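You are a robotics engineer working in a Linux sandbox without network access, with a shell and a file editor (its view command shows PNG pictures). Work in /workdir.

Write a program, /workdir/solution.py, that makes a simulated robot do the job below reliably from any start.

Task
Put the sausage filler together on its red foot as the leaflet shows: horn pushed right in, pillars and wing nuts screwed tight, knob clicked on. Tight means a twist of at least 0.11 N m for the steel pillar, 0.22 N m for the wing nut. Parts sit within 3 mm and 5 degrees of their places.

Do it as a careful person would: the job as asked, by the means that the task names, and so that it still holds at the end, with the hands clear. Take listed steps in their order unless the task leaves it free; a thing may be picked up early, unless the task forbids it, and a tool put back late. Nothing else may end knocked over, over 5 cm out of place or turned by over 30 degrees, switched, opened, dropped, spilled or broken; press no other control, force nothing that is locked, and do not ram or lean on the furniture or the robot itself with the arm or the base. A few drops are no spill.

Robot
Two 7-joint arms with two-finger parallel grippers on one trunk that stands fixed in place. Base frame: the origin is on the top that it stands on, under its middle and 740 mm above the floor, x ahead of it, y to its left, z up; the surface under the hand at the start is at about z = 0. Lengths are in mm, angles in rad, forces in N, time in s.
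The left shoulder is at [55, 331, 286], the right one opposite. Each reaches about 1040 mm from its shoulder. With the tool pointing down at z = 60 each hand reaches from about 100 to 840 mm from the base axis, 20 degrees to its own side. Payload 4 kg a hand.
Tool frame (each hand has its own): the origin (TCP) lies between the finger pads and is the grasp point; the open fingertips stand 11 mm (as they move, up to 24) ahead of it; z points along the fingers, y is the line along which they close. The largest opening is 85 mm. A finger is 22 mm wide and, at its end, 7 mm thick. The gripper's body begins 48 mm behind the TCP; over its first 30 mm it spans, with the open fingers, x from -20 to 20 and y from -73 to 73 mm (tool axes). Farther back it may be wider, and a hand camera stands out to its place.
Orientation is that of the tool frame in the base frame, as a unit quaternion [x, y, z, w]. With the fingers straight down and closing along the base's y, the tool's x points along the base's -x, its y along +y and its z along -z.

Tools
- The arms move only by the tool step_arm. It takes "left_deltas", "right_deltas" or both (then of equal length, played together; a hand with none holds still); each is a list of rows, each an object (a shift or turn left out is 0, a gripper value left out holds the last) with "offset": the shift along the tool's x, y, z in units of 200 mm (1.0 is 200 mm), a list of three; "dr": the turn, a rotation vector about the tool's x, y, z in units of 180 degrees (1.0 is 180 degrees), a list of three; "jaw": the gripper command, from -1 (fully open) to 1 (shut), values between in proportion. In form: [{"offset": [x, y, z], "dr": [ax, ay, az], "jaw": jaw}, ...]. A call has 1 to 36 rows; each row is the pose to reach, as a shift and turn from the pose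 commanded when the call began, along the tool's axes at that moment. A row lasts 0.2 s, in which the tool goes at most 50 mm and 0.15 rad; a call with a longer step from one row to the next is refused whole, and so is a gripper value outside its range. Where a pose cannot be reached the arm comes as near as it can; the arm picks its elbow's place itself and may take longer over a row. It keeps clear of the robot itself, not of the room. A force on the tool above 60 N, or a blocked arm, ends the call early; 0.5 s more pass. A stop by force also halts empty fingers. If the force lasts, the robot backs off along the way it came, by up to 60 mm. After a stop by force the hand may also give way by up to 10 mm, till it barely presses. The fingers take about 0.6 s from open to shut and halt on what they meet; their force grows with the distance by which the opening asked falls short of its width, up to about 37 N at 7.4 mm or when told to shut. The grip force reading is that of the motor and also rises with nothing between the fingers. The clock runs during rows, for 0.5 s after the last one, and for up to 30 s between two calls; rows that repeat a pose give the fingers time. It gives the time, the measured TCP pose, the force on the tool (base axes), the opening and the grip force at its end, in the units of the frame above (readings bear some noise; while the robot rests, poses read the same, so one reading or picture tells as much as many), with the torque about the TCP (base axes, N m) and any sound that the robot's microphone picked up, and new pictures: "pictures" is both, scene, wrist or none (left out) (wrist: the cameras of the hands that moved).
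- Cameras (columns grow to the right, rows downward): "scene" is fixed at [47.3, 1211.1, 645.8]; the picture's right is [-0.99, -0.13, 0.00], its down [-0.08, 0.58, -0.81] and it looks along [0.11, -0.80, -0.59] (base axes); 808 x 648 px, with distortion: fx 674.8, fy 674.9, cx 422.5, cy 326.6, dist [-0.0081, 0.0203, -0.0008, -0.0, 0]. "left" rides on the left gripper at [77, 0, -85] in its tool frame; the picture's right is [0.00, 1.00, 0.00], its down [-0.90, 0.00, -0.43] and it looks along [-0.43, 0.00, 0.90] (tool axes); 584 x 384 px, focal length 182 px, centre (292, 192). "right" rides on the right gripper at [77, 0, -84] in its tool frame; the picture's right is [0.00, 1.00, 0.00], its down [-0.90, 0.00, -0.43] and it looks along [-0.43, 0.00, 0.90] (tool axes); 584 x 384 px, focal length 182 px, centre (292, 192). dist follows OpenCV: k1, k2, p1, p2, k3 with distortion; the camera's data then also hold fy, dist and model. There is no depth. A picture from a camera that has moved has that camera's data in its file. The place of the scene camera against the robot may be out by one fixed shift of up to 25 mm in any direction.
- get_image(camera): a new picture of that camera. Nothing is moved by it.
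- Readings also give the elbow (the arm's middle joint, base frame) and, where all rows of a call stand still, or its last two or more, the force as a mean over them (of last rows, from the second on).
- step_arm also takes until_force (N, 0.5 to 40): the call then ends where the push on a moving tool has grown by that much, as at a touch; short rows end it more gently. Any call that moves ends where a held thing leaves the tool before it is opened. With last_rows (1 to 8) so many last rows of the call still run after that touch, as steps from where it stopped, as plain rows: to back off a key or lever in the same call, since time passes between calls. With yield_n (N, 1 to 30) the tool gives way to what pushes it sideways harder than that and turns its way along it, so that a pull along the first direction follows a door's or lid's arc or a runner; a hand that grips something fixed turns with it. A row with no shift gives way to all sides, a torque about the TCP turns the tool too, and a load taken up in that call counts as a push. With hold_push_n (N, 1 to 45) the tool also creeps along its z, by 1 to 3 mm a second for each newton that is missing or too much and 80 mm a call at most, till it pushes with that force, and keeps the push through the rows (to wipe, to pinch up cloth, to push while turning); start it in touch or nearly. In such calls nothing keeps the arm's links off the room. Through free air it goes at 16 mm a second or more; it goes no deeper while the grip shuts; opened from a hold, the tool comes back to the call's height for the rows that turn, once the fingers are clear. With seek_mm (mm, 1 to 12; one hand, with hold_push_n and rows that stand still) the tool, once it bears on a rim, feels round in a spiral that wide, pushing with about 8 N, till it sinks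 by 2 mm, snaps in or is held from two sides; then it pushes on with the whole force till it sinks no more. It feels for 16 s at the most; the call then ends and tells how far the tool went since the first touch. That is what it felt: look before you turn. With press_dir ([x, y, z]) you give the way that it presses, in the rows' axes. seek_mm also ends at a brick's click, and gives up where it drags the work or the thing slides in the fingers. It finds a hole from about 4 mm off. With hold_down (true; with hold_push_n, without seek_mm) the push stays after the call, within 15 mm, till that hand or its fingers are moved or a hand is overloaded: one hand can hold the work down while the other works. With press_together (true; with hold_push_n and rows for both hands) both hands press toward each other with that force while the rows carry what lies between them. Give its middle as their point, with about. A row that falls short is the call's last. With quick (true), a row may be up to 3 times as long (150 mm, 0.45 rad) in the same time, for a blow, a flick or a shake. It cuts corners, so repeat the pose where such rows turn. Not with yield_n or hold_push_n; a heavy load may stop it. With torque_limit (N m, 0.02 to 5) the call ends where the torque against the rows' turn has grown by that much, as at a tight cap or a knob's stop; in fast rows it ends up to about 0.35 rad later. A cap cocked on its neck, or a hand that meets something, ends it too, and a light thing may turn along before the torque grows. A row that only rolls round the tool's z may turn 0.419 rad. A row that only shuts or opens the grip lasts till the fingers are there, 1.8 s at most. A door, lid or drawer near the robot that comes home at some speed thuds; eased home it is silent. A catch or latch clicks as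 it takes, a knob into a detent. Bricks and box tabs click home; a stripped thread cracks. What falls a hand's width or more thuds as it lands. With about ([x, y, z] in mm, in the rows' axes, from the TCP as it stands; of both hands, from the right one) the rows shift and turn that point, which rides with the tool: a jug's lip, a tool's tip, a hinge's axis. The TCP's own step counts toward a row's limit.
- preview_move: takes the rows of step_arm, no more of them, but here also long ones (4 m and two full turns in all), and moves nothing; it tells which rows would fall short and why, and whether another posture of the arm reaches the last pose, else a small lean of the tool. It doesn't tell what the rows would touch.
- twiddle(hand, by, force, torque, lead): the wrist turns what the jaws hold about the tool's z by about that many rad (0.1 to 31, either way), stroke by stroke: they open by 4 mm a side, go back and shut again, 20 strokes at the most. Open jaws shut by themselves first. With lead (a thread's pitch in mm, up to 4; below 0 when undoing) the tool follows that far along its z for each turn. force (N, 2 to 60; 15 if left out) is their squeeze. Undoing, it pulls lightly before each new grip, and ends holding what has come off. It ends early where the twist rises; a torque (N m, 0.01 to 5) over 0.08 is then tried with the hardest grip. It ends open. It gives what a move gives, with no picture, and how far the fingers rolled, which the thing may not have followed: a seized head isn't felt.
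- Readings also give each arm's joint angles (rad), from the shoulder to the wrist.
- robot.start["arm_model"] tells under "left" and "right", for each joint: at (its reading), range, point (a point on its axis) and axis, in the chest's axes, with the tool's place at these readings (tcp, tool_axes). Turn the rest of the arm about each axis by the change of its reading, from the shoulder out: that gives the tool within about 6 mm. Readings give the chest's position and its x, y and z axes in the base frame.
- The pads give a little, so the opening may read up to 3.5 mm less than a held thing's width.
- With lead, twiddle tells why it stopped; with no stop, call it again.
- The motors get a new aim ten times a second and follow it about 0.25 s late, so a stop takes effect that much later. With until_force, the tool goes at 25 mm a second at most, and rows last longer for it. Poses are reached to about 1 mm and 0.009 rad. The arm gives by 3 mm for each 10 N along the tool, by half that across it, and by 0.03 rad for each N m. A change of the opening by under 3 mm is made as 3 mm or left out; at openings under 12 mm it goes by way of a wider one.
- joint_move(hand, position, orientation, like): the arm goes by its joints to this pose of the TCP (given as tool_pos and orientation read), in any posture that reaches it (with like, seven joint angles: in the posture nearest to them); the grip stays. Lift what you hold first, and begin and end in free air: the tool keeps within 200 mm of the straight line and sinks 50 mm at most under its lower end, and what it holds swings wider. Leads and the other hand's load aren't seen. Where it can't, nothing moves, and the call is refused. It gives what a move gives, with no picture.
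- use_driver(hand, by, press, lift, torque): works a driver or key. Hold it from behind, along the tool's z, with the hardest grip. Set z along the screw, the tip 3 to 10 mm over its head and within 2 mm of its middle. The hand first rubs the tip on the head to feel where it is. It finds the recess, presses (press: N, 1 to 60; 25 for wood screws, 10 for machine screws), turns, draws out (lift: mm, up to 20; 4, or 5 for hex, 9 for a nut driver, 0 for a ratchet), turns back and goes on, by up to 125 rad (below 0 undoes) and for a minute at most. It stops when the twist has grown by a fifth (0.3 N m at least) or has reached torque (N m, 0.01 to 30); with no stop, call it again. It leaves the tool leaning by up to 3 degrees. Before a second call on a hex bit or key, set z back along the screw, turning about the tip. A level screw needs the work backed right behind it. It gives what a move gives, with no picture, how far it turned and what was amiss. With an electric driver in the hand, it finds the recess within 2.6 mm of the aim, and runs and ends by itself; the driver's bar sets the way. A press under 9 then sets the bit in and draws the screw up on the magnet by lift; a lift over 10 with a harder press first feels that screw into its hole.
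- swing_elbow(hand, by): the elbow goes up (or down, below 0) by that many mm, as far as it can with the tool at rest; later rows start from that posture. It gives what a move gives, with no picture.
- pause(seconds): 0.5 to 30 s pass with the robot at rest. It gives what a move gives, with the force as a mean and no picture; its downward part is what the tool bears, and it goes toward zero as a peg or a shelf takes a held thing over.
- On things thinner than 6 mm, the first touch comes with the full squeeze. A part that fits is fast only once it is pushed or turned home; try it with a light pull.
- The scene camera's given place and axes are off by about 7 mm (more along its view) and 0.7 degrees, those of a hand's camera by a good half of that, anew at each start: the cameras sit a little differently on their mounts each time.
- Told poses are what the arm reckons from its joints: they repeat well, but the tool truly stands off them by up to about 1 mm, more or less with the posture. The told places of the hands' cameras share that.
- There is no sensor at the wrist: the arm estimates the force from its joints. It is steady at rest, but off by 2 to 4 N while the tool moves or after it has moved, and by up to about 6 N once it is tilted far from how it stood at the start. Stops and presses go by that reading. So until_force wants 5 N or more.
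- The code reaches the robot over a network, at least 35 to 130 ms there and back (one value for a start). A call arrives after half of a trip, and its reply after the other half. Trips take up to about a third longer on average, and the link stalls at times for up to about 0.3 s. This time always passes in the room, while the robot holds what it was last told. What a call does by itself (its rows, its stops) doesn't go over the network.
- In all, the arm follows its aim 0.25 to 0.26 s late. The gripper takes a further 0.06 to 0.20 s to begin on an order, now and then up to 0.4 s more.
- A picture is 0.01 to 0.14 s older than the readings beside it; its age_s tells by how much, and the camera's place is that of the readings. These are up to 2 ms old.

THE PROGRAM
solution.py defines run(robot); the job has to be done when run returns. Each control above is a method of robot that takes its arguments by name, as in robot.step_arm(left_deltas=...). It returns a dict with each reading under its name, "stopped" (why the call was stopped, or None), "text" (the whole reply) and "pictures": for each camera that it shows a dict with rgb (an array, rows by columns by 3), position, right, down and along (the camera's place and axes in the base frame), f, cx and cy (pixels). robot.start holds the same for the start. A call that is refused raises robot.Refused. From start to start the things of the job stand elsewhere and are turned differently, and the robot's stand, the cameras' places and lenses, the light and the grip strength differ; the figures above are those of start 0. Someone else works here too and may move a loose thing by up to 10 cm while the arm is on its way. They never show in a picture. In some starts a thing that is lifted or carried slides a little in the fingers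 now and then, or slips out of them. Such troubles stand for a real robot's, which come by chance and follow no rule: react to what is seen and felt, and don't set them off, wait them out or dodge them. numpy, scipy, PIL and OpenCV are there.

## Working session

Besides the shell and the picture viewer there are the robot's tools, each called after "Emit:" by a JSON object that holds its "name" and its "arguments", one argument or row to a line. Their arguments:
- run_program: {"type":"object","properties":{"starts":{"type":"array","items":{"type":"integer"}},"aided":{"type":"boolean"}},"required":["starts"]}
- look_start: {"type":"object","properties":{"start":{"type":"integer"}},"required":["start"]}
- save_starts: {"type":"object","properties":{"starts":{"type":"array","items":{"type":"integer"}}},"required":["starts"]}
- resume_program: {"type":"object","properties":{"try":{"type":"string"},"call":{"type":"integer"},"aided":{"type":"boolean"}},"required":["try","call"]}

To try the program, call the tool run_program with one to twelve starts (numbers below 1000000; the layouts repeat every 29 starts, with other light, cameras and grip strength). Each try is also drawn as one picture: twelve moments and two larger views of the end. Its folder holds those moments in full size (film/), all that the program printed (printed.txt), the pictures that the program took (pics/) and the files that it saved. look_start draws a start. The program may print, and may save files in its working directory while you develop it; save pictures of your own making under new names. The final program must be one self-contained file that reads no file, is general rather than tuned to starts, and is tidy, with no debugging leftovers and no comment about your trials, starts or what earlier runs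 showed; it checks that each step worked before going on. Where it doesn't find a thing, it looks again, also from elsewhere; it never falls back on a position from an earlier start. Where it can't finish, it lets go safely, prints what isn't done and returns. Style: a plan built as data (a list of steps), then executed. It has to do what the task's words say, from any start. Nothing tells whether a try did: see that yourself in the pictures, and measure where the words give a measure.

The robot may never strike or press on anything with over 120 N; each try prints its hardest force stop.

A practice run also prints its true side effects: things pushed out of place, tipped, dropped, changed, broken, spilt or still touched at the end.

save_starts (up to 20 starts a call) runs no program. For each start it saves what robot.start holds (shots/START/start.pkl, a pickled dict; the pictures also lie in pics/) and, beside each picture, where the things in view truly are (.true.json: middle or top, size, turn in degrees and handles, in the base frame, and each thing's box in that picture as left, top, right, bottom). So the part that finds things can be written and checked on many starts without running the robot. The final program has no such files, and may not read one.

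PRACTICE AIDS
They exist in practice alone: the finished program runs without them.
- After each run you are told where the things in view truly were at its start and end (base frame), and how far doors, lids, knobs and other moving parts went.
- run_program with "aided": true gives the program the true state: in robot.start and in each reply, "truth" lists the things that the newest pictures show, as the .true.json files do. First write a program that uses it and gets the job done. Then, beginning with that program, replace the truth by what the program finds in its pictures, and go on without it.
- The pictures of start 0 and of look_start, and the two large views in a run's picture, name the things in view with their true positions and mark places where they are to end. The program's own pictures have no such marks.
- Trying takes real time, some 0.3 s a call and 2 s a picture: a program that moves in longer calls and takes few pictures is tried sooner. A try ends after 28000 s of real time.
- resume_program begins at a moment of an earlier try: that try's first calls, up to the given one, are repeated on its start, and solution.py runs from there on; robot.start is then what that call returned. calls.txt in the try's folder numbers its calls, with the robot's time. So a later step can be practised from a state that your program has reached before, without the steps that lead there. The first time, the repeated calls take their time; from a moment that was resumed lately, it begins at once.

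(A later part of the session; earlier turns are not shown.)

```bash
cd /workdir; cat src/00_head.py src/55_bench.py src/60_moves.py src/65_airway.py
```

```text
"""Put the sausage filler together on its red foot, in the order of the leaflet.

Lengths are in mm, angles in rad, forces in N; places are in the robot's base frame.
"""
from collections import Counter, namedtuple
from contextlib import suppress
from dataclasses import dataclass
from functools import cache, cached_property
from itertools import pairwise, product

import cv2
import numpy as np
from scipy.sparse import csr_array
from scipy.sparse.csgraph import dijkstra
from scipy.spatial import ConvexHull, Delaunay, KDTree
from scipy.spatial.transform import Rotation

PI = np.pi
X, Y, Z = np.eye(3)
# ------------------------------------------------------------------ the bench

SEEN, FAIRLY_SEEN, CLEARLY_SEEN = 0.22, 0.35, 0.55
LIKELY = 0.12
MAST = Shape(rod(50, 0, 110), box((-120, 74), (-30, 30), (0, 110)), rod(24, 110, 400))
ARM_BASE = Shape(rod(50, 0, 400))


class Bench:
    """What is known of the table: the kit's things, and the room that everything else takes up."""

    def __init__(self, names, chest, shoulders):
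        self.parts = [Part(KINDS[name]) for name in ("foot", "block", *names)]
        self.foot, self.block = self.parts[:2]
        self.posts = [(MAST, upright(*chest[:2]))] + [(ARM_BASE, upright(*place[:2])) for place in shoulders]
        self.others = Room()
        self.kit_area, self.survey, self.first_places, self.letdowns = None, [], [], []

    def known(self, *but):
        return [part for part in self.parts if not part.lost and part not in but]

    def loose(self, *but):
        return [part for part in self.known(*but) if part.kind.pinches and not part.fitted]

    def things(self, *but):
        return [part.thing for part in self.known(*but)] + self.posts

    def screens(self, part):
        """The things that may hide some of this part."""
        return [(shape, pose) for shape, pose in self.things(part) if part.distance(pose.apply(shape.middle)) < 180]

    def room(self, *but, extra=()):
        """The room that is taken up, also by lost parts that may still be where they were."""
        return self.others.with_things([part.thing for part in self.parts if part.pose and part not in but] + list(extra))

    def landing(self, part, pose):
        """The part's pose when it has fallen straight down from this one."""
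        points = pose.apply(part.kind.shape.edges[:, :3])
        return pose.moved(np.clip(self.room(part).overlap(points, 12), -points[:, 2].min(), 0) * Z)

    def give_up(self, part):
        """Count the part as lost, and put less trust in further sightings of it at this place."""
        part.lost = True
        self.letdowns.append(Part(part.kind, part.pose))

    def chart(self, sweeps):
        """Take note of all that is no part of the kit, and of the area over which the kit is spread."""
        clouds = [relief(view, (before, after)) for sweep in sweeps
                  for before, view, after in zip(sweep, sweep[1:], sweep[2:])]
        self.others = Room().with_points(clouds).without([part.thing for part in self.known()], 20).without(self.posts, 45)
        self.survey, self.first_places = sum(sweeps, []), [Part(part.kind, part.pose) for part in self.known()]
        self.kit_area = Delaunay(np.vstack([part.pose.apply(part.kind.shape.corners)[:, :2] for part in self.known()]))

    def confirm(self, part, views, least=SEEN):
        """Bring the part's place up to date and tell how well it shows; it is lost if it does not show there."""
        def from_guess(shift):
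            return locate(part.kind, part.pose.moved(shift), views, (2.5, 2, 1.5, 1.5), self.screens(part))

        seen = from_guess(0)
        if seen.support < CLEARLY_SEEN:
            seen = best_of([seen, *map(from_guess, ring_of(3.5, 6) + ring_of(7, 10))])
        if seen.support < least:
            self.give_up(part)
        else:
            part.pose = seen.pose
        return seen.support

    def seek_on_seat(self, part, seat, entry, views):
        """See whether a part that was lost over its seat has come down on it, right in or not."""
        guesses = [upright(*seat.p + height * Z, part.pose.yaw) for height in range(0, entry - 4, 5)]
        seen = best_of(locate(part.kind, pose, views, (3, 2, 1.5), self.screens(part), ON_SEAT) for pose in guesses)
        if seen.support > FAIRLY_SEEN:
            part.pose, part.lost = seen.pose, False

    def examine(self, sighting, views, strayed, least):
        """Rate a sighting by its edges too.

        A part that has strayed may rest askew on other things, and edges that were there from the first are not its own.
        """
        likeness, part = sighting
        kind, screens = part.kind, self.screens(part)
        if self.others.overlap(part.middle[None], 0) > part.middle[2] + 25:
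            return Sighting(0, part)
        laid, old = locate(kind, part.pose, views, (3, 2, 1.5), screens), 0
        if strayed and not any(first.kind is kind and first.distance(part.middle) < 25 for first in self.first_places):
            old = locate(kind, laid.pose, self.survey, (2, 1.5)).support
        if strayed and likeness * (CLEARLY_SEEN - old) > least:
            propped = Room().with_things(screens).overlap(laid.pose.apply(kind.shape.edges[:, :3]), 2) > 2
            fits = [locate(kind, pose.moved(lift * Z), views, (4, 3, 2, 1.5), screens, ASKEW if propped else ON_TABLE)
                    for pose in part.lookalikes() for lift in (0, 10)[:1 + propped]]
            laid = best_of([laid._replace(support=laid.support + 0.03), *fits])
        found = Part(kind, kind.settled(laid.pose))
        letdowns = sum(other.kind is kind and other.distance(found.middle) < 20
                       and abs(other.pose.R[2] @ found.pose.R[2]) > 0.9 for other in self.letdowns)
        support = laid.support - old
        return Sighting((0.9 if support > CLEARLY_SEEN else 0.7) ** letdowns * likeness * support, found)

    def search(self, overview, parts, strayed=False, least=LIKELY):
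        """Give each lost part the best sighting of its kind that no other thing accounts for."""
        kinds = {part.kind: None for part in parts if part.lost}
        sightings = [self.examine(sighting, overview.views, strayed, least) for kind in kinds for sighting in
                     overview.sightings(kind, [rest for rest in kind.rests if strayed or not rest.tilt.any()])]
        for rating, found in sorted(sightings, key=lambda sighting: -sighting.rating):
            seeker = next((part for part in parts if part.lost and part.kind is found.kind), None)
            if seeker and rating > least and not any(
                    other.holds(found.middle) or found.holds(other.middle) for other in self.known()):
                seeker.pose, seeker.lost = found.pose, False
                if self.others.overlap(found.middle[None], 0) > 0:
                    self.others = self.others.without([found.thing], 20)

    def free_spots(self, room, shape, poses, count=6):
        """These poses of the shape, moved to the roomiest places amid the kit that lie well apart from each other."""
        space = CELL * cv2.distanceTransform(np.uint8(room.heights == BARE), cv2.DIST_L2, 5)
        places = np.array([*product(range(200, 500, 10), self.foot.pose.p[1] + np.arange(-400, 400, 10), [0])])
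        places = places[self.kit_area.find_simplex(places[:, :2]) >= 0]
        gaps = np.array([space[Room.cells(places[:, None] + pose.apply(shape.edges[::4, :3]))].min(0) for pose in poses])
        spots = []
        for k in np.argsort(-gaps.max(0)):
            if len(spots) < count and all(length(places[k] - places[spot]) > 90 for spot in spots):
                spots.append(k)
        return [pose.moved(places[k]) for k in spots for pose, gap in zip(poses, gaps[:, k]) if gap > 12]
# ------------------------------------------------------------------ choosing moves

STEEPEST = 1.14
CROWDING = {20: 0.0, 12: 0.3, 6: 1.0, 2: 3.0}
EXTRA_MOVE = 4.0
PLAYS = (12, 6)  # how much wider than the part the fingers open

TILTS = np.radians([*range(-180, 180, 15), -115, -22.5, -7.5, 7.5, 22.5, 115])
SHIFTS = np.array([*product(np.arange(-8, 9.0), [0], np.arange(0, -20, -0.25))])

Grip = namedtuple("Grip", "pinch tilt tool opening lever flaw")
Move = namedtuple("Move", "part arm grip start end fits")


def is_feasible(tool):
    return -tool.R[2, 2] > np.cos(STEEPEST) and abs(tool.R[2, 1]) < 0.35


@cache
def grips(kind, play):
    """The tool's poses on such a part, in the part's axes, shifted where the fingers would meet the table."""
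    found = []
    for pinch, flip, tilt in product(kind.pinches, (0, PI), TILTS):
        axes, opening = pointing_down(pinch.yaw + flip, tilt), round(pinch.width + play)
        tool = Pose(pinch.point + (pinch.bite - fingertip(pinch.width)) * axes[:, 2], axes)
        tips = np.outer((-11, 11), X) + fingertip(pinch.width) * Z
        depths = np.minimum(pinch.bite + SHIFTS[:, 2], 11 - np.abs(SHIFTS[:, 0]))
        flaws = np.maximum(min(pinch.bite, 4) - depths, 0) + np.abs(SHIFTS) @ (0.03, 0, 0.01)
        lying = [pose for pose in (kind.resting(rest) @ tool for rest in kind.rests) if is_feasible(pose)]
        clear = [pose.apply(tips)[:, 2].min() + SHIFTS @ pose.R[2] > 1.99 for pose in lying]
        for k in {np.argmin(flaws + 99 * ~(first & second)) for first, second in product(clear, clear)}:
            shifted = tool @ upright(*SHIFTS[k])
            if flaws[k] < 4.5 and not touches_hand(shifted.inverse().apply(kind.shape.edges[:, :3]), opening):
                found.append(Grip(pinch, abs(tilt), shifted, opening, kind.shape.middle - pinch.point, flaws[k]))
    return found


def reach_points(grip):
    """The hand on its way to a grip: still open, and as far down as the closing fingers will come."""
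    return hand_points(grip.opening) + (fingertip(grip.pinch.width) - fingertip(grip.opening)) * Z


class Planner:
    """Weighs arms and grips for taking a part to its seat, if need be by way of a free spot."""

    def __init__(self, bench, arms, assembly):
        self.bench, self.arms, self.assembly = bench, arms, assembly
        self.setbacks, self.play = Counter(), PLAYS[0]

    def effort(self, arm, grip, pose, room, step=None):
        """What it costs to have the hand on the part at this pose, which is on the table or at a step's seat."""
        tool, threaded = pose @ grip.tool, step and step.threaded
        if not is_feasible(tool) or step and grip.tilt > grip.pinch.lean:
            return np.inf
        slack = arm.slack(tool, bool(threaded))
        if slack < 0:
            return np.inf
        points = tool.apply(reach_points(grip))
        if step:
            out = self.bench.foot.pose.R @ step.out
            slack = min(slack, arm.slack(tool.moved(step.entry * out)))
            points = np.vstack([points + step.drop * out, points + step.entry * out])
        if slack < 0 or points[:, 2].min() < 1:
            return np.inf
        crowding = next((cost for margin, cost in CROWDING.items() if room.overlap(points, margin) < 0), np.inf)
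        unbalanced = length((pose.R @ grip.lever)[:2]) / 40
        leaning = (12 if step else 4) * np.arccos(min(-tool.R[2, 2], 1)) ** 2 + 5 * abs(tool.R[2, 1])
        return crowding + unbalanced + leaning + grip.flaw / 2 + 6 * max(0, 0.25 - slack)

    def options(self, kind, poses, room, step=None):
        """For each arm and grip, the least effort over the poses, and which pose has it."""
        efforts = np.array([[self.effort(arm, grip, pose, room, step) for pose in poses]
                            for arm, grip in product(self.arms, grips(kind, self.play))])
        return efforts.min(1), [poses[k] for k in efforts.argmin(1)]

    def set_downs(self, part, rests):
        """Poses on free spots, out of the way of the filler to come."""
        room = self.bench.room(extra=self.assembly + self.bench.posts)
        for lying in [part.kind.resting(rest) for rest in rests if not rest.floor]:
            yaws = np.radians(range(0, 360 // len(part.kind.alike(lying)), 30))
            yield from self.bench.free_spots(room, part.kind.shape, [upright(0, 0, 0, yaw) @ lying for yaw in yaws])

    def spot_for(self, arm, cargo):
        """Where to put down a part that is in the fingers."""
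        room = self.bench.room(cargo.part, extra=self.bench.posts)
        grip = cargo.grip._replace(tool=cargo.held.inverse())
        poses = [pose for spot in self.set_downs(cargo.part, cargo.part.kind.rests) for pose in cargo.part.kind.alike(spot)]
        efforts = [self.effort(arm, grip, pose, room) + length(pose.p - arm.pose.p) / 200 - 3 * pose.R[2, 2] for pose in poses]
        if min(efforts, default=np.inf) == np.inf:
            poses = cargo.part.kind.alike(cargo.part.pose)
            efforts = [self.effort(arm, grip, pose, room) for pose in poses]
        if min(efforts) == np.inf:
            raise Trouble(f"there is no room to put the {cargo.part.kind.name} down")
        return poses[np.argmin(efforts)]

    def detour(self, part, spot, shunned):
        """What counts against a spot: a long way round, and being near points where the hand will need room."""
        nearness = sum(max(0, 170 - length((spot.p - point)[:2])) for point in shunned)
        return (part.distance(spot.p) + self.bench.foot.distance(spot.p)) / 500 + nearness / 40

    def first_move(self, part, step, ignored=(), shunned=()):
        """The effort and the first move of the best way to the step's seat, or without a step to a free spot."""
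        kind, room = part.kind, self.bench.room(part, *ignored, extra=self.bench.posts)
        choices = list(product(self.arms, grips(kind, self.play)))
        taking, starts = self.options(kind, kind.alike(part.pose), room)
        taking = taking + [self.setbacks[part, arm] + self.setbacks[part, arm, id(grip)] for arm, grip in choices]
        if step:
            seats = spun(self.bench.foot.pose @ step.seat, step.ways or kind.symmetry)
            last, ends = self.options(kind, seats, room, step)
            entering = self.bench.foot.pose @ step.seat.moved(step.entry * step.out)
            if room.overlap(entering.apply(kind.shape.edges[:, :3]), 4) > -2:
                last = last + np.inf
        else:
            last, ends = np.array([0 if grip.tilt == 0 <= grip.pinch.lean else np.inf for _, grip in choices]), None
        stops = [(last, ends, 0.0)] if step else []
        if not step or (taking + last).min() > EXTRA_MOVE:
            rests = kind.rests[:1] if part.pose.R[2, 2] > 0.8 else kind.rests
            spots = [self.options(kind, kind.alike(pose), room) for pose in self.set_downs(part, rests)]
            onward = [EXTRA_MOVE + (efforts + last).min() for efforts, _ in spots]
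            for (efforts, poses), direct in zip(spots, onward):
                relayed = [EXTRA_MOVE + (efforts + other).min() + rest for (other, _), rest in zip(spots, onward)]
                stops.append((efforts + self.detour(part, poses[0], shunned), poses, min(direct, *relayed)))
        ways = [((taking + efforts).min() + rest, (taking + efforts).argmin(), poses) for efforts, poses, rest in stops]
        effort, k, poses = min(ways, key=lambda way: way[0], default=(np.inf, 0, starts))
        return effort, Move(part, *choices[k], starts[k], poses[k], poses is ends)

    def clearing_move(self, part, step):
        """The effort and the move that take the nearest loose part that is in this one's way to a free spot."""
        ends = [part.middle] + ([self.bench.foot.pose.apply(step.seat.p + step.entry * step.out)] if step else [])
        near = sorted(self.bench.loose(part), key=lambda other: min(map(other.distance, ends)))[:6]
        for count, other in enumerate(near, 1):
            if self.first_move(part, step, near[:count])[0] < np.inf:
                return self.first_move(other, None, shunned=ends)
        return np.inf, None

    def unblocked_move(self, parts, step):
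        """The best first move of one of these parts, or else one that clears its way."""
        for self.play, choose in product(PLAYS, (self.first_move, self.clearing_move)):
            effort, move = min((choose(part, step) for part in parts), key=lambda way: way[0])
            if effort < np.inf:
                return move
        raise Trouble(f"there is no room to move the {parts[0].kind.name}")

    def next_move(self, step):
        """What to move next for this step; parts that it would shut in are shifted first."""
        candidates = [part for part in self.bench.loose() if part.kind.name == step.kind]
        seated = (candidates[0].kind.shape, self.bench.foot.pose @ step.seat)
        before = self.bench.room(*self.bench.loose(), extra=self.bench.posts)
        after = before.with_things([seated])
        for part in self.bench.loose(*candidates[:len(candidates) == 1]):
            if part.distance(seated[1].p) < 200:
                now, later = [self.options(part.kind, part.kind.alike(part.pose), room)[0].min() for room in (before, after)]
                covered = Room().with_things([seated]).overlap(part.pose.apply(part.kind.shape.edges[:, :3]), 6) > 0
                if covered or later > now + 2:
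                    return self.unblocked_move([part], None)
        return self.unblocked_move(candidates, step)
# ------------------------------------------------------------------ carrying low

OVER_TABLE = 25.0
MESH, MESH_ANGLE = 12.0, 0.03
CLOSE, ROOMY = 13, 26


class Airway:
    """A mesh of places round an arm's shoulder, for finding the way on which a held part stays lowest."""

    def __init__(self, arm, points, start, goal):
        self.arm, self.points, self.start, self.goal = arm, points, start, goal
        (first, _), (azimuth, radius) = self.polar(start), self.polar(goal)
        steps = (np.sort([first - azimuth, 0]) + (-0.5, 0.5)) // MESH_ANGLE
        self.azimuths, self.radii = azimuth + MESH_ANGLE * np.arange(*steps), np.arange(radius % MESH + 60, 860, MESH)
        self.nodes = np.array([*product(self.azimuths, self.radii)])
        self.places = np.array([arm.shoulder[:2] + radius * heading(azimuth)[:2] for azimuth, radius in self.nodes])
        self.links = KDTree(self.nodes / (MESH_ANGLE, MESH)).query_pairs(1.5, output_type="ndarray").T

    def polar(self, pose):
        way = pose.p - self.arm.shoulder
        return bearing(way), length(way[:2])

    def swung(self, pose, azimuth, radius):
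        """The pose carried round the shoulder and out from it."""
        place = self.arm.shoulder + radius * heading(azimuth)
        return Pose(place, turn((azimuth - self.polar(pose)[0]) * Z) @ pose.R).at_height(pose.p[2])

    def levels(self, pose, room, margin):
        """For each node, how high the tool has to be there."""
        offsets = self.points @ self.swung(pose, 0, 0).R.T
        offsets = offsets[np.argsort(offsets[:, 2])]
        offsets = offsets[np.unique(offsets[:, :2] // 6, axis=0, return_index=True)[1]]
        spokes = [(offsets[:, None] + np.outer(self.radii, X)) @ turn(azimuth * Z).T + self.arm.shoulder
                  for azimuth in self.azimuths]
        floors = np.maximum(room.grown(margin) + 15, OVER_TABLE)
        return np.concatenate([(floors[Room.cells(spoke)] - offsets[:, 2]).max(1) for spoke in spokes])

    def risks(self, pose, room, area):
        """For each node, how much it counts against a way: the height of a fall, foreign ground, the arm's limits."""
        lowest = (self.points @ pose.R[2]).min()
        azimuth, _ = self.polar(pose)
        slack = [self.arm.slack(self.swung(pose, azimuth, radius).at_height(OVER_TABLE - lowest)) for radius in self.radii]
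        strain = 5000 * np.tile(np.maximum(0.1 - np.array(slack), 0), len(self.azimuths))
        return self.levels(pose, room, ROOMY) + lowest + 30 + 100 * (area.find_simplex(self.places) < 0) + strain

    def ways_from(self, pose, levels, risks):
        """The cost of the best way from the pose to each node, and a function that gives the poses along one."""
        a, b = self.links
        costs = (length(self.places[a] - self.places[b]) + abs(levels[a] - levels[b])) * (risks[a] + risks[b])
        totals, previous = dijkstra(csr_array((costs, (a, b)), shape=2 * levels.shape), directed=False,
                                    indices=length(self.places - pose.p[:2]).argmin(), return_predecessors=True)

        def poses_back_from(node):
            path = [node]
            while previous[path[-1]] >= 0:
                path.append(previous[path[-1]])
            stops = [self.swung(pose, *self.nodes[node]) for node in path[:-1:2]] + [pose]
            heights = [min(levels[path[k:k + 3]].max(), HIGH + 20) for k in range(0, len(path), 2)]
            return [end.at_height(height) for ends, height in zip(pairwise(stops + [pose]), heights) for end in ends]
        return totals, poses_back_from

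    def lowest(self, bench, part):
        """The way as two stretches of poses, between which the tool turns on the spot; it shuns foreign things."""
        room = Room(np.maximum(bench.room(part).heights, bench.others.grown(10)))
        crowded, area = room.with_things(bench.posts), bench.kit_area
        (outward, first), (onward, second) = [
            self.ways_from(pose, self.levels(pose, room, CLOSE), self.risks(pose, crowded, area))
            for pose in (self.start, self.goal)]
        turning = np.max([self.risks(pose, crowded, area) for pose in self.arm.way(self.start, self.goal, 8)], axis=0)
        node = np.argmin(outward + onward + 600 * turning)
        return first(node)[::-1], second(node)
```

```bash
cd /workdir; cat src/20_parts.py src/25_hand.py src/40_arm.py src/90_plan.py
```

```text
# ------------------------------------------------------------------ the kit

STUD_SPAN = 62.0
SOCKET_FACE, SOCKET_HEIGHT = -62.0, 34.0
BOSS_TOP, STUD_TOP, SHOULDER, SPIGOT_TOP = 30.0, 37.5, 55.0, 75.0
BLOCK_TOP, PIN_SPAN = 16.0, 30.0


def wing(side):
    outline = [(7.3, 1.8), (18.8, 8.4), (18.8, 20.5), (12.5, 20.5), (7.3, 10)]
    return Solid(*[np.array([(side * x, y, z) for x, z in outline]) for y in (-1.8, 1.8)])


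FOOT = Shape(
    box((-46, 46), (-87.7, 87.7), (0, 9.5)),
    rod(34, 9.5, SHOULDER, outlined=False),
    rod(25.9, SHOULDER, SPIGOT_TOP - 2),
    hole(9, SPIGOT_TOP),
    rod(15, SOCKET_FACE, -30, at=(0, SOCKET_HEIGHT), along=X),
    *[rod(12, 9.5, BOSS_TOP, at=(0, y), outlined=False) for y in (-STUD_SPAN, STUD_SPAN)],
    *[rod(3.8, BOSS_TOP, STUD_TOP, at=(0, y), sides=16) for y in (-STUD_SPAN, STUD_SPAN)],
    *[rod(6, 9.5, 14, at=(x, y), sides=6) for x in (-33, 33) for y in (-75, 75)])
HORN = Shape(rod(5.7, -51, 1.5, 8.2, at=(0, 12.5), along=X),
             rod(14.6, 1.5, 27, sides=6, at=(0, 12.5), along=X),
             rod(9.1, 27, 51, at=(0, 12.5), along=X))
PILLAR = Shape(rod(9.7, 0, 10), rod(7.6, 10, 93), rod(9.9, 93, 123.3, sides=6),
               rod(3.8, 123.3, 144.4, sides=16))
BLOCK = Shape(box((-60, 60), (-30, 30), (0, BLOCK_TOP)))
RING = Shape(rod(30, 0, 8), hole(26.3, 8))
BARREL = Shape(rod(29, 0, 90), hole(26, 90))
PISTON = Shape(rod(25.6, 0, 14), rod(6, 14, 132, sides=16))
CROSSBAR = Shape(box((-78, 78), (-14, 14), (0, 14)), hole(6.6, 14),
                 *[hole(4.5, 14, at=(x, 0), sides=16) for x in (-STUD_SPAN, STUD_SPAN)])
NUT = Shape(rod(9.1, 0, 10), hole(4.2, 10, sides=16), wing(1), wing(-1), spacing=1.5)
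BUFFER = Shape(rod(13, 0, 14), hole(7.4, 14))
KNOB = Shape(rod(13.8, 0, 20.5), rod(21, 20.5, 30), rod(21, 30, 33, 16), smooth=True)

ROUND = 24

# A way to lie: the turn from upright, the height at which the outline shows best, what it stands on.
Rest = namedtuple("Rest", "tilt level floor", defaults=[0.0])


class Pinch(namedtuple("Pinch", "point bite width lean squeeze yaw", defaults=[-1.0, 0.0, 0.0])):
    """A way to grip: the point between the pads, how far the fingertips pass it, the width there, the
    most that the tool may lean when it fits the part (below 0: the grip is only for righting the part),
    the opening asked for, and the turn from closing along y."""

@dataclass(frozen=True, eq=False)
class Kind:
    """A kind of thing. Its tint is how it stands out from the table: lighter, redder, yellower."""

    name: str
    shape: Shape
    tint: tuple
    symmetry: int
    rests: tuple
    pinches: tuple = ()

    def resting(self, rest):
        """Its pose when it lies that way with its middle over the origin."""
        R = turn(rest.tilt)
        lowest = (self.shape.corners @ R[2]).min()
        return Pose(np.r_[-(R @ self.shape.middle)[:2], rest.floor - lowest], R)

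    def settled(self, pose):
        """The pose out of the table, and rolled so that its y is level where that makes no difference."""
        if self.symmetry > 2 and not pose.stands:
            pose = pose @ upright(0, 0, 0, np.arctan2(-pose.R[2, 1], -pose.R[2, 0]))
        return pose.moved(max(0, -pose.apply(self.shape.corners)[:, 2].min()) * Z)

    def is_round(self, pose):
        return self.symmetry == ROUND and pose.stands

    def alike(self, pose):
        """The poses that cannot be told from this one and leave the same side down."""
        return spun(pose, self.symmetry if pose.stands else 1)


RED, ORANGE, BRASS, WOOD = (0, 0.94, -0.29), (0.2, 0.3, 0.35), (0.1, -0.12, 0.48), (0.3, -0.14, 0)
WHITE, STEEL, DARK = (0.65, -0.5, -0.6), (0.3, -0.4, -0.5), (-0.6, -0.15, -0.3)
UP, OVER = 0 * Y, PI / 2 * Y

KINDS = {kind.name: kind for kind in [
    Kind("foot", FOOT, RED, 1, (Rest(UP, 16),)),
    Kind("block", BLOCK, WOOD, 2, (Rest(UP, 16),)),
    Kind("horn", HORN, WHITE, 1, (Rest(UP, 12),), (Pinch((13, 0, 12.5), 10, 28.9, 1), Pinch((-22, 0, 12.5), 6, 15))),
    Kind("pillar", PILLAR, STEEL, 6, (Rest(UP, 120), Rest(UP, 136, BLOCK_TOP), Rest(OVER, 10)),
         (Pinch((0, 0, 108), 24, 17.5, 0), Pinch((0, 0, 76), 6, 15.2), Pinch((0, 0, 34), 6, 15.2))),
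    Kind("ring", RING, ORANGE, ROUND, (Rest(UP, 6),), (Pinch((0, 27.1, 4), 0.5, 5.3, 0),)),
    Kind("barrel", BARREL, STEEL, ROUND, (Rest(UP, 88), Rest(OVER, 30)),
         (Pinch((0, 0, 72), 8, 57.3, 1), Pinch((0, 0, 30), 8, 57.3))),
    Kind("piston", PISTON, WHITE, ROUND, (Rest(UP, 12), Rest(1.735 * Y, 20)),
         (Pinch((0, 0, 116), 20, 12, 1), Pinch((0, 0, 50), 10, 12))),
    Kind("crossbar", CROSSBAR, RED, 2, (Rest(UP, 12),), (Pinch((0, 0, 7), 5, 28.1, 1), Pinch((40, 0, 7), 5, 28.1))),
    Kind("nut", NUT, BRASS, 2, (Rest(UP, 12), Rest(PI / 2 * X, 10), Rest(PI * X, 16)),
         (Pinch((0, 0, 15), 4, 3.9, 0), Pinch((0, 0, 6), 4, 18.2), Pinch((0, 0, 14), 6, 37.6, yaw=PI / 2),
          Pinch((0, 0, 9), 4, 37.6, yaw=PI / 2))),
    Kind("buffer", BUFFER, DARK, ROUND, (Rest(UP, 12), Rest(OVER, 13)),
         (Pinch((0, 0, 7), 5, 23.5, 0.6, squeeze=21),)),
    Kind("knob", KNOB, WOOD, ROUND, (Rest(UP, 28), Rest(PI * Y, 14), Rest(1.17 * Y, 20)),
         (Pinch((0, 0, 24.5), 7.5, 42.1, 0.6),))]}


@dataclass(eq=False)
class Part:
    """A thing on the table, where it was last seen."""

    kind: Kind
    pose: Pose = None
    lost: bool = True
    fitted: bool = False

    @property
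    def middle(self):
        return self.pose.apply(self.kind.shape.middle)

    @property
    def thing(self):
        return self.kind.shape, self.pose

    def lookalikes(self):
        """Poses that look much like this one from above: of a lying part, slid along and turned end for end."""
        if self.pose.stands:
            return [self.pose]
        ends = [self.pose.nudged(np.r_[0, 0, 0, yaw * Z], self.kind.shape.middle) for yaw in (0, PI)]
        return [pose.moved(along * pose.R[:, 2] * (1, 1, 0)) for pose in ends for along in range(-24, 25, 8)]

    def holds(self, point):
        return self.kind.shape.holds(self.pose.inverse().apply(point), 6 if self.kind.pinches else 1)

    def distance(self, point):
        return length((self.middle - point)[:2])
# ------------------------------------------------------------------ the hand

def fingertip(opening):
    """How far the fingertips stand ahead of the TCP."""
    return np.sqrt(57 ** 2 - (opening / 2 - 6.3) ** 2) - 33


def hand_boxes(opening):
    """The hand as boxes (x range, y range, z range) in the tool's axes."""
    half, tip = opening / 2, fingertip(opening)
    finger = [((-11, 11), (half, half + 8), (tip - 16, tip)),
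              ((-11, 11), (half, half + 11), (tip - 38, tip - 16)),
              ((-15, 15), (half - 2, half + 26), (tip - 60, tip - 40)),
              ((-19, 19), (0, 62 + half / 4), (-104, -62)),
              ((-19, 19), (half / 2, half + 31), (-62, tip - 58))]
    mirrored = [(xs, (-ys[1], -ys[0]), zs) for xs, ys, zs in finger]
    return finger + mirrored + [((-20, 20), (-30, 30), (-62, -48)),
                                ((-53, -30), (-15, 15), (-121, -85)),
                                ((-40, 40), (-40, 40), (-260, -100)),
                                ((60, 100), (-15, 15), (-125, -83)),
                                ((30, 82), (-47, 47), (-172, -143)),
                                ((-60, 60), (-60, 60), (-360, -260))]


@cache
def hand_points(opening):
    """Points all over those faces of the hand that can come to lie underneath."""
    points = []
    for ranges in hand_boxes(opening):
        xs, ys, zs = [np.linspace(low, high, int((high - low) / 8) + 2) for low, high in ranges]
        points += [*product(xs, ys, zs[-1:]), *product(xs[[0, -1]], ys, zs)]
    return np.array(points)


def touches_hand(points, opening):
    """Whether any of these points, in the tool's axes, comes within 3 mm of the hand behind its pads."""
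    return any(np.all((points > low - 3) & (points < high + 3), axis=1).any()
               for low, high in np.transpose(hand_boxes(opening), (0, 2, 1)) if high[0] > 11)
# ------------------------------------------------------------------ the arms

ROW_SHIFT, ROW_TURN, ROWS_PER_CALL = 45.0, 0.135, 36
LONGEST_LEG = 1.2
WIDEST = 85.0
UPPER_ARM, FOREARM, WRIST_BEHIND = 421.0, 314.5, 310.0
JOINTS_LOW = np.array([-2.2, -2.0, -1, 0.3, -2.5, 0.2, -2.9])
JOINTS_HIGH = np.array([1.55, 2.0, 1, 2.46, 2.5, 1.97, 2.9])
HALF_TURN = np.array([-0.55, 0, 0, 0, 0, 0, 2.8])  # how the left arm's joints share a clockwise half turn of the tool
HIGH, OPEN_TABLE = 320.0, 230.0


class Trouble(Exception):
    """A move or a check that did not work out."""


class Hindrance(Trouble):
    """A move that the arm would not or could not make."""


class Obstacle(Trouble):
    """A touch on a way that should have been free."""


def line(start, end, shift=ROW_SHIFT, angle=ROW_TURN, about=(0, 0, 0)):
    """Poses along the straight way from start to end."""
    change = np.r_[end.apply(about) - start.apply(about), turn_of(end.R @ start.R.T)]
    count = int(1 + max(length(change[:3]) / shift, length(change[3:]) / angle))
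    return [start.nudged(change * (k + 1) / count, np.asarray(about, float)) for k in range(count)]


class Rig:
    """The robot with its newest readings."""

    def __init__(self, robot):
        self.robot, self.readings, self.snaps = robot, robot.start, 0
        self.arms = [Arm(self, side) for side in ("left", "right")]

    def call(self, control, **arguments):
        try:
            reply = getattr(self.robot, control)(**arguments)
        except self.robot.Refused as refusal:
            raise Hindrance(f"{control} was refused: {refusal}") from refusal
        if "left_tool_pos" in reply:
            self.readings = reply
        self.snaps += "snap" in reply["text"].partition("heard:")[2]
        if "left the tool" in reply["text"]:
            raise Trouble("the part slipped out of the fingers")
        return reply


class Arm:
    def __init__(self, rig, side):
        self.rig, self.side, self.lens = rig, side, Lens()
        self.shoulder = np.r_[rig.readings["arm_model"][side]["point"][0][:2], 0] + rig.readings["chest position"]
        self.outward = np.sign(self.shoulder[1])

    def reading(self, name):
        return np.array(self.rig.readings[f"{self.side}_{name}"], float)

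    @property
    def pose(self):
        return Pose(self.reading("tool_pos"), Rotation.from_quat(self.reading("orientation")).as_matrix())

    @property
    def opening(self):
        return float(self.reading("width"))

    @property
    def sag(self):
        """Height to spare for the dip that the tool makes while the elbow comes back on top."""
        return 30 * abs(self.reading("joint angles")[2])

    def joints(self, pose):
        """The joint angles at this pose with the elbow on top; the right arm's mirror the left arm's."""
        wrist = pose.p - WRIST_BEHIND * pose.R[:, 2] - self.shoulder
        elbow = np.arccos(np.clip((wrist @ wrist - UPPER_ARM ** 2 - FOREARM ** 2) / (2 * UPPER_ARM * FOREARM), -1, 1))
        lean = np.arctan2(length(wrist[:2]), wrist[2]) - bearing(UPPER_ARM * X + FOREARM * heading(elbow))
        rest = (turn(bearing(wrist) * Z) @ turn((lean + elbow) * Y)).T @ pose.R
        left = [-bearing(wrist), lean, 0, elbow, bearing(rest[:, 2]), np.arccos(min(rest[2, 2], 1)), -bearing(rest[2])]
        return left * self.outward ** np.arange(1, 8)

    def pose_at(self, joints):
        """The tool's pose at these joint angles, with the elbow on top."""
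        swing, lean, _, elbow, twist, bend, roll = joints * self.outward ** np.arange(1, 8)
        upper, lower = [turn(-swing * Z) @ turn(angle * Y) for angle in (lean, lean + elbow)]
        R = lower @ turn(twist * Z) @ turn(bend * Y) @ turn((roll + PI) * Z)
        return Pose(self.shoulder + (UPPER_ARM * upper + FOREARM * lower + WRIST_BEHIND * R)[:, 2], R)

    def way(self, start, end, count=30):
        """The poses through which the tool passes when the joints go evenly from start to end."""
        first, last = self.joints(start), self.joints(end)
        first[6] = self.reading("joint angles")[6]
        return [self.pose_at(joints) for joints in np.linspace(first, last, count)]

    def slack(self, pose, screwing=False):
        """How far the joints stay from their limits between this pose and high above it."""
        joints = [self.joints(pose), self.joints(pose.at_height(HIGH))]
        joints.append(joints[0] + screwing * self.outward * HALF_TURN)
        return min((joints - JOINTS_LOW).min(), (JOINTS_HIGH - joints).min())

    def perch(self, point, roll=0.0):
        """A high and easy pose from which the hand looks down on the point."""
        way = np.maximum(point, (OPEN_TABLE, -np.inf, 0)) - self.shoulder
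        azimuth = self.outward * np.clip(self.outward * bearing(way), -1.1, 1.4)
        place = self.shoulder + np.clip(length(way[:2]), 270, 570) * heading(azimuth)
        return Pose(place, pointing_down(azimuth + PI + roll)).at_height(HIGH)

    def rows(self, poses, opening=None):
        jaw = {} if opening is None else {"jaw": float(np.clip(1 - 2 * opening / WIDEST, -1, 1))}
        steps = [self.pose.inverse() @ pose for pose in poses]
        return {f"{self.side}_deltas": [
            {"offset": (step.p / 200).tolist(), "dr": (turn_of(step.R) / PI).tolist(), **jaw} for step in steps]}

    def play(self, poses, opening=None, **options):
        """Follow the poses; tells whether something ended the move early."""
        for first in range(0, len(poses), ROWS_PER_CALL):
            some = poses[first:first + ROWS_PER_CALL]
            reply = self.rig.call("step_arm", **self.rows(some, opening), **options)
            if reply["stopped"]:
                return True
            if "out of reach" in reply["text"] and length(self.pose.p - some[-1].p) > 6:
                raise Hindrance(f"the {self.side} arm does not reach {some[-1].p.round()}")
        return False

    def move(self, goal, opening=None):
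        """Go straight to the goal; a hand that starts under load needs a second go."""
        for _ in range(2):
            if self.play(line(self.pose, goal), opening):
                break
            if length(self.pose.p - goal.p) < 6:
                return
        raise Trouble(f"the {self.side} hand was held up at {self.pose.p.round()}")

    def follow(self, stops):
        """Go straight from each of these poses to the next."""
        legs = [(start, end) for start, end in pairwise([self.pose, *stops]) if not np.allclose(start.p, end.p)]
        if self.play([row for start, end in legs for row in line(start, end, 35)]):
            raise Trouble(f"the {self.side} hand was held up at {self.pose.p.round()}")

    def rise(self, height):
        """Go straight up, and on by the joints if the posture that the arm has come into does not allow that."""
        goal = self.pose.at_height(height)
        try:
            self.move(goal)
        except Hindrance:
            self.swing(goal)

    def feel(self, goal, force, pace=2.0):
        """Go slowly towards the goal, and tell whether a touch came first."""
        return self.play(line(self.pose, goal, pace), until_force=force)

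    def swing(self, goal):
        """Go by the joints, which also brings the elbow back on top; in legs that stay near a straight line."""
        legs = 1 + int(abs(self.joints(goal)[0] - self.joints(self.pose)[0]) / LONGEST_LEG)
        for pose in self.way(self.pose, goal, legs + 1)[1:]:
            try:
                stopped = self.rig.call("joint_move", hand=self.side, like=self.joints(pose).tolist(),
                                        position=pose.p.tolist(),
                                        orientation=Rotation.from_matrix(pose.R).as_quat().tolist())["stopped"]
            except Hindrance:
                stopped = self.follow(self.way(self.pose, pose)[1:])
            if stopped or length(self.pose.p - pose.p) > 15:
                raise Trouble(f"the {self.side} arm was held up at {self.pose.p.round()}")

    def spin(self, angle, **options):
        """Roll the tool, anticlockwise from above."""
        count = int(1 + abs(angle) / ROW_TURN)
        return self.play([self.pose @ upright(0, 0, 0, -angle * (k + 1) / count) for k in range(count)], **options)

    def grip(self, opening):
        self.play([self.pose], opening)

    def look(self):
        picture = self.rig.call("get_image", camera=self.side)["pictures"][self.side]
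        return View(picture, self.lens, self.pose, self.opening)
# ------------------------------------------------------------------ the plan

Step = namedtuple("Step", [
    "kind", "seat",  # the kind of part, and its seat on the foot
    "entry",  # how far out it is lined up
    "proud",  # how far out it may stop when it has gone in
    "secure",  # what makes it fast
    "threaded",
    "ways",  # in how many positions round its axis it may go on, if not in all that look alike
    "drop",  # how far out the hand has to let go
    "force",  # the push that feels it in
    "snug",  # from how far out it may need a firmer push
    "out"], defaults=[None, False, 0, 0, 6, 0, Z])

PLAN = [
    Step("horn", upright(-89, 0, 21.5), 34, 3, force=8, out=-X),
    Step("pillar", upright(0, -STUD_SPAN, BOSS_TOP), 15, 6, Job.tighten_pillar, threaded=True, ways=ROUND),
    Step("pillar", upright(0, STUD_SPAN, BOSS_TOP), 15, 6, Job.tighten_pillar, threaded=True, ways=ROUND),
    Step("ring", upright(0, 0, SHOULDER, PI / 4), 27, 19.5, Job.press_ring, ways=4, drop=17),
    Step("barrel", upright(0, 0, 63), 20, 8.5, force=9),
    Step("piston", upright(0, 0, SPIGOT_TOP), 86, 15),
    Step("crossbar", upright(0, 0, 154, PI / 2), 60, 12),
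    Step("nut", upright(0, -STUD_SPAN, 168), 14, 12, Job.tighten_nut, threaded=True, ways=ROUND),
    Step("nut", upright(0, STUD_SPAN, 168), 14, 12, Job.tighten_nut, threaded=True, ways=ROUND),
    Step("buffer", upright(0, 0, 168), 46, 10, snug=32),
    Step("knob", upright(0, 0, 193), 21, 9, Job.press_knob),
]


def run(robot):
    job, left = Job(robot, PLAN), list(PLAN)
    try:
        job.get_bearings()
        while left:
            job.do(left[0])
            print(f"{left.pop(0).kind}: done")
    except Trouble as trouble:
        print(f"Stopped, as {trouble}. Not done: {', '.join(step.kind for step in left)}.")
    job.withdraw()
    for doubt in job.doubts:
        print(f"Perhaps not done: {doubt}.")
```

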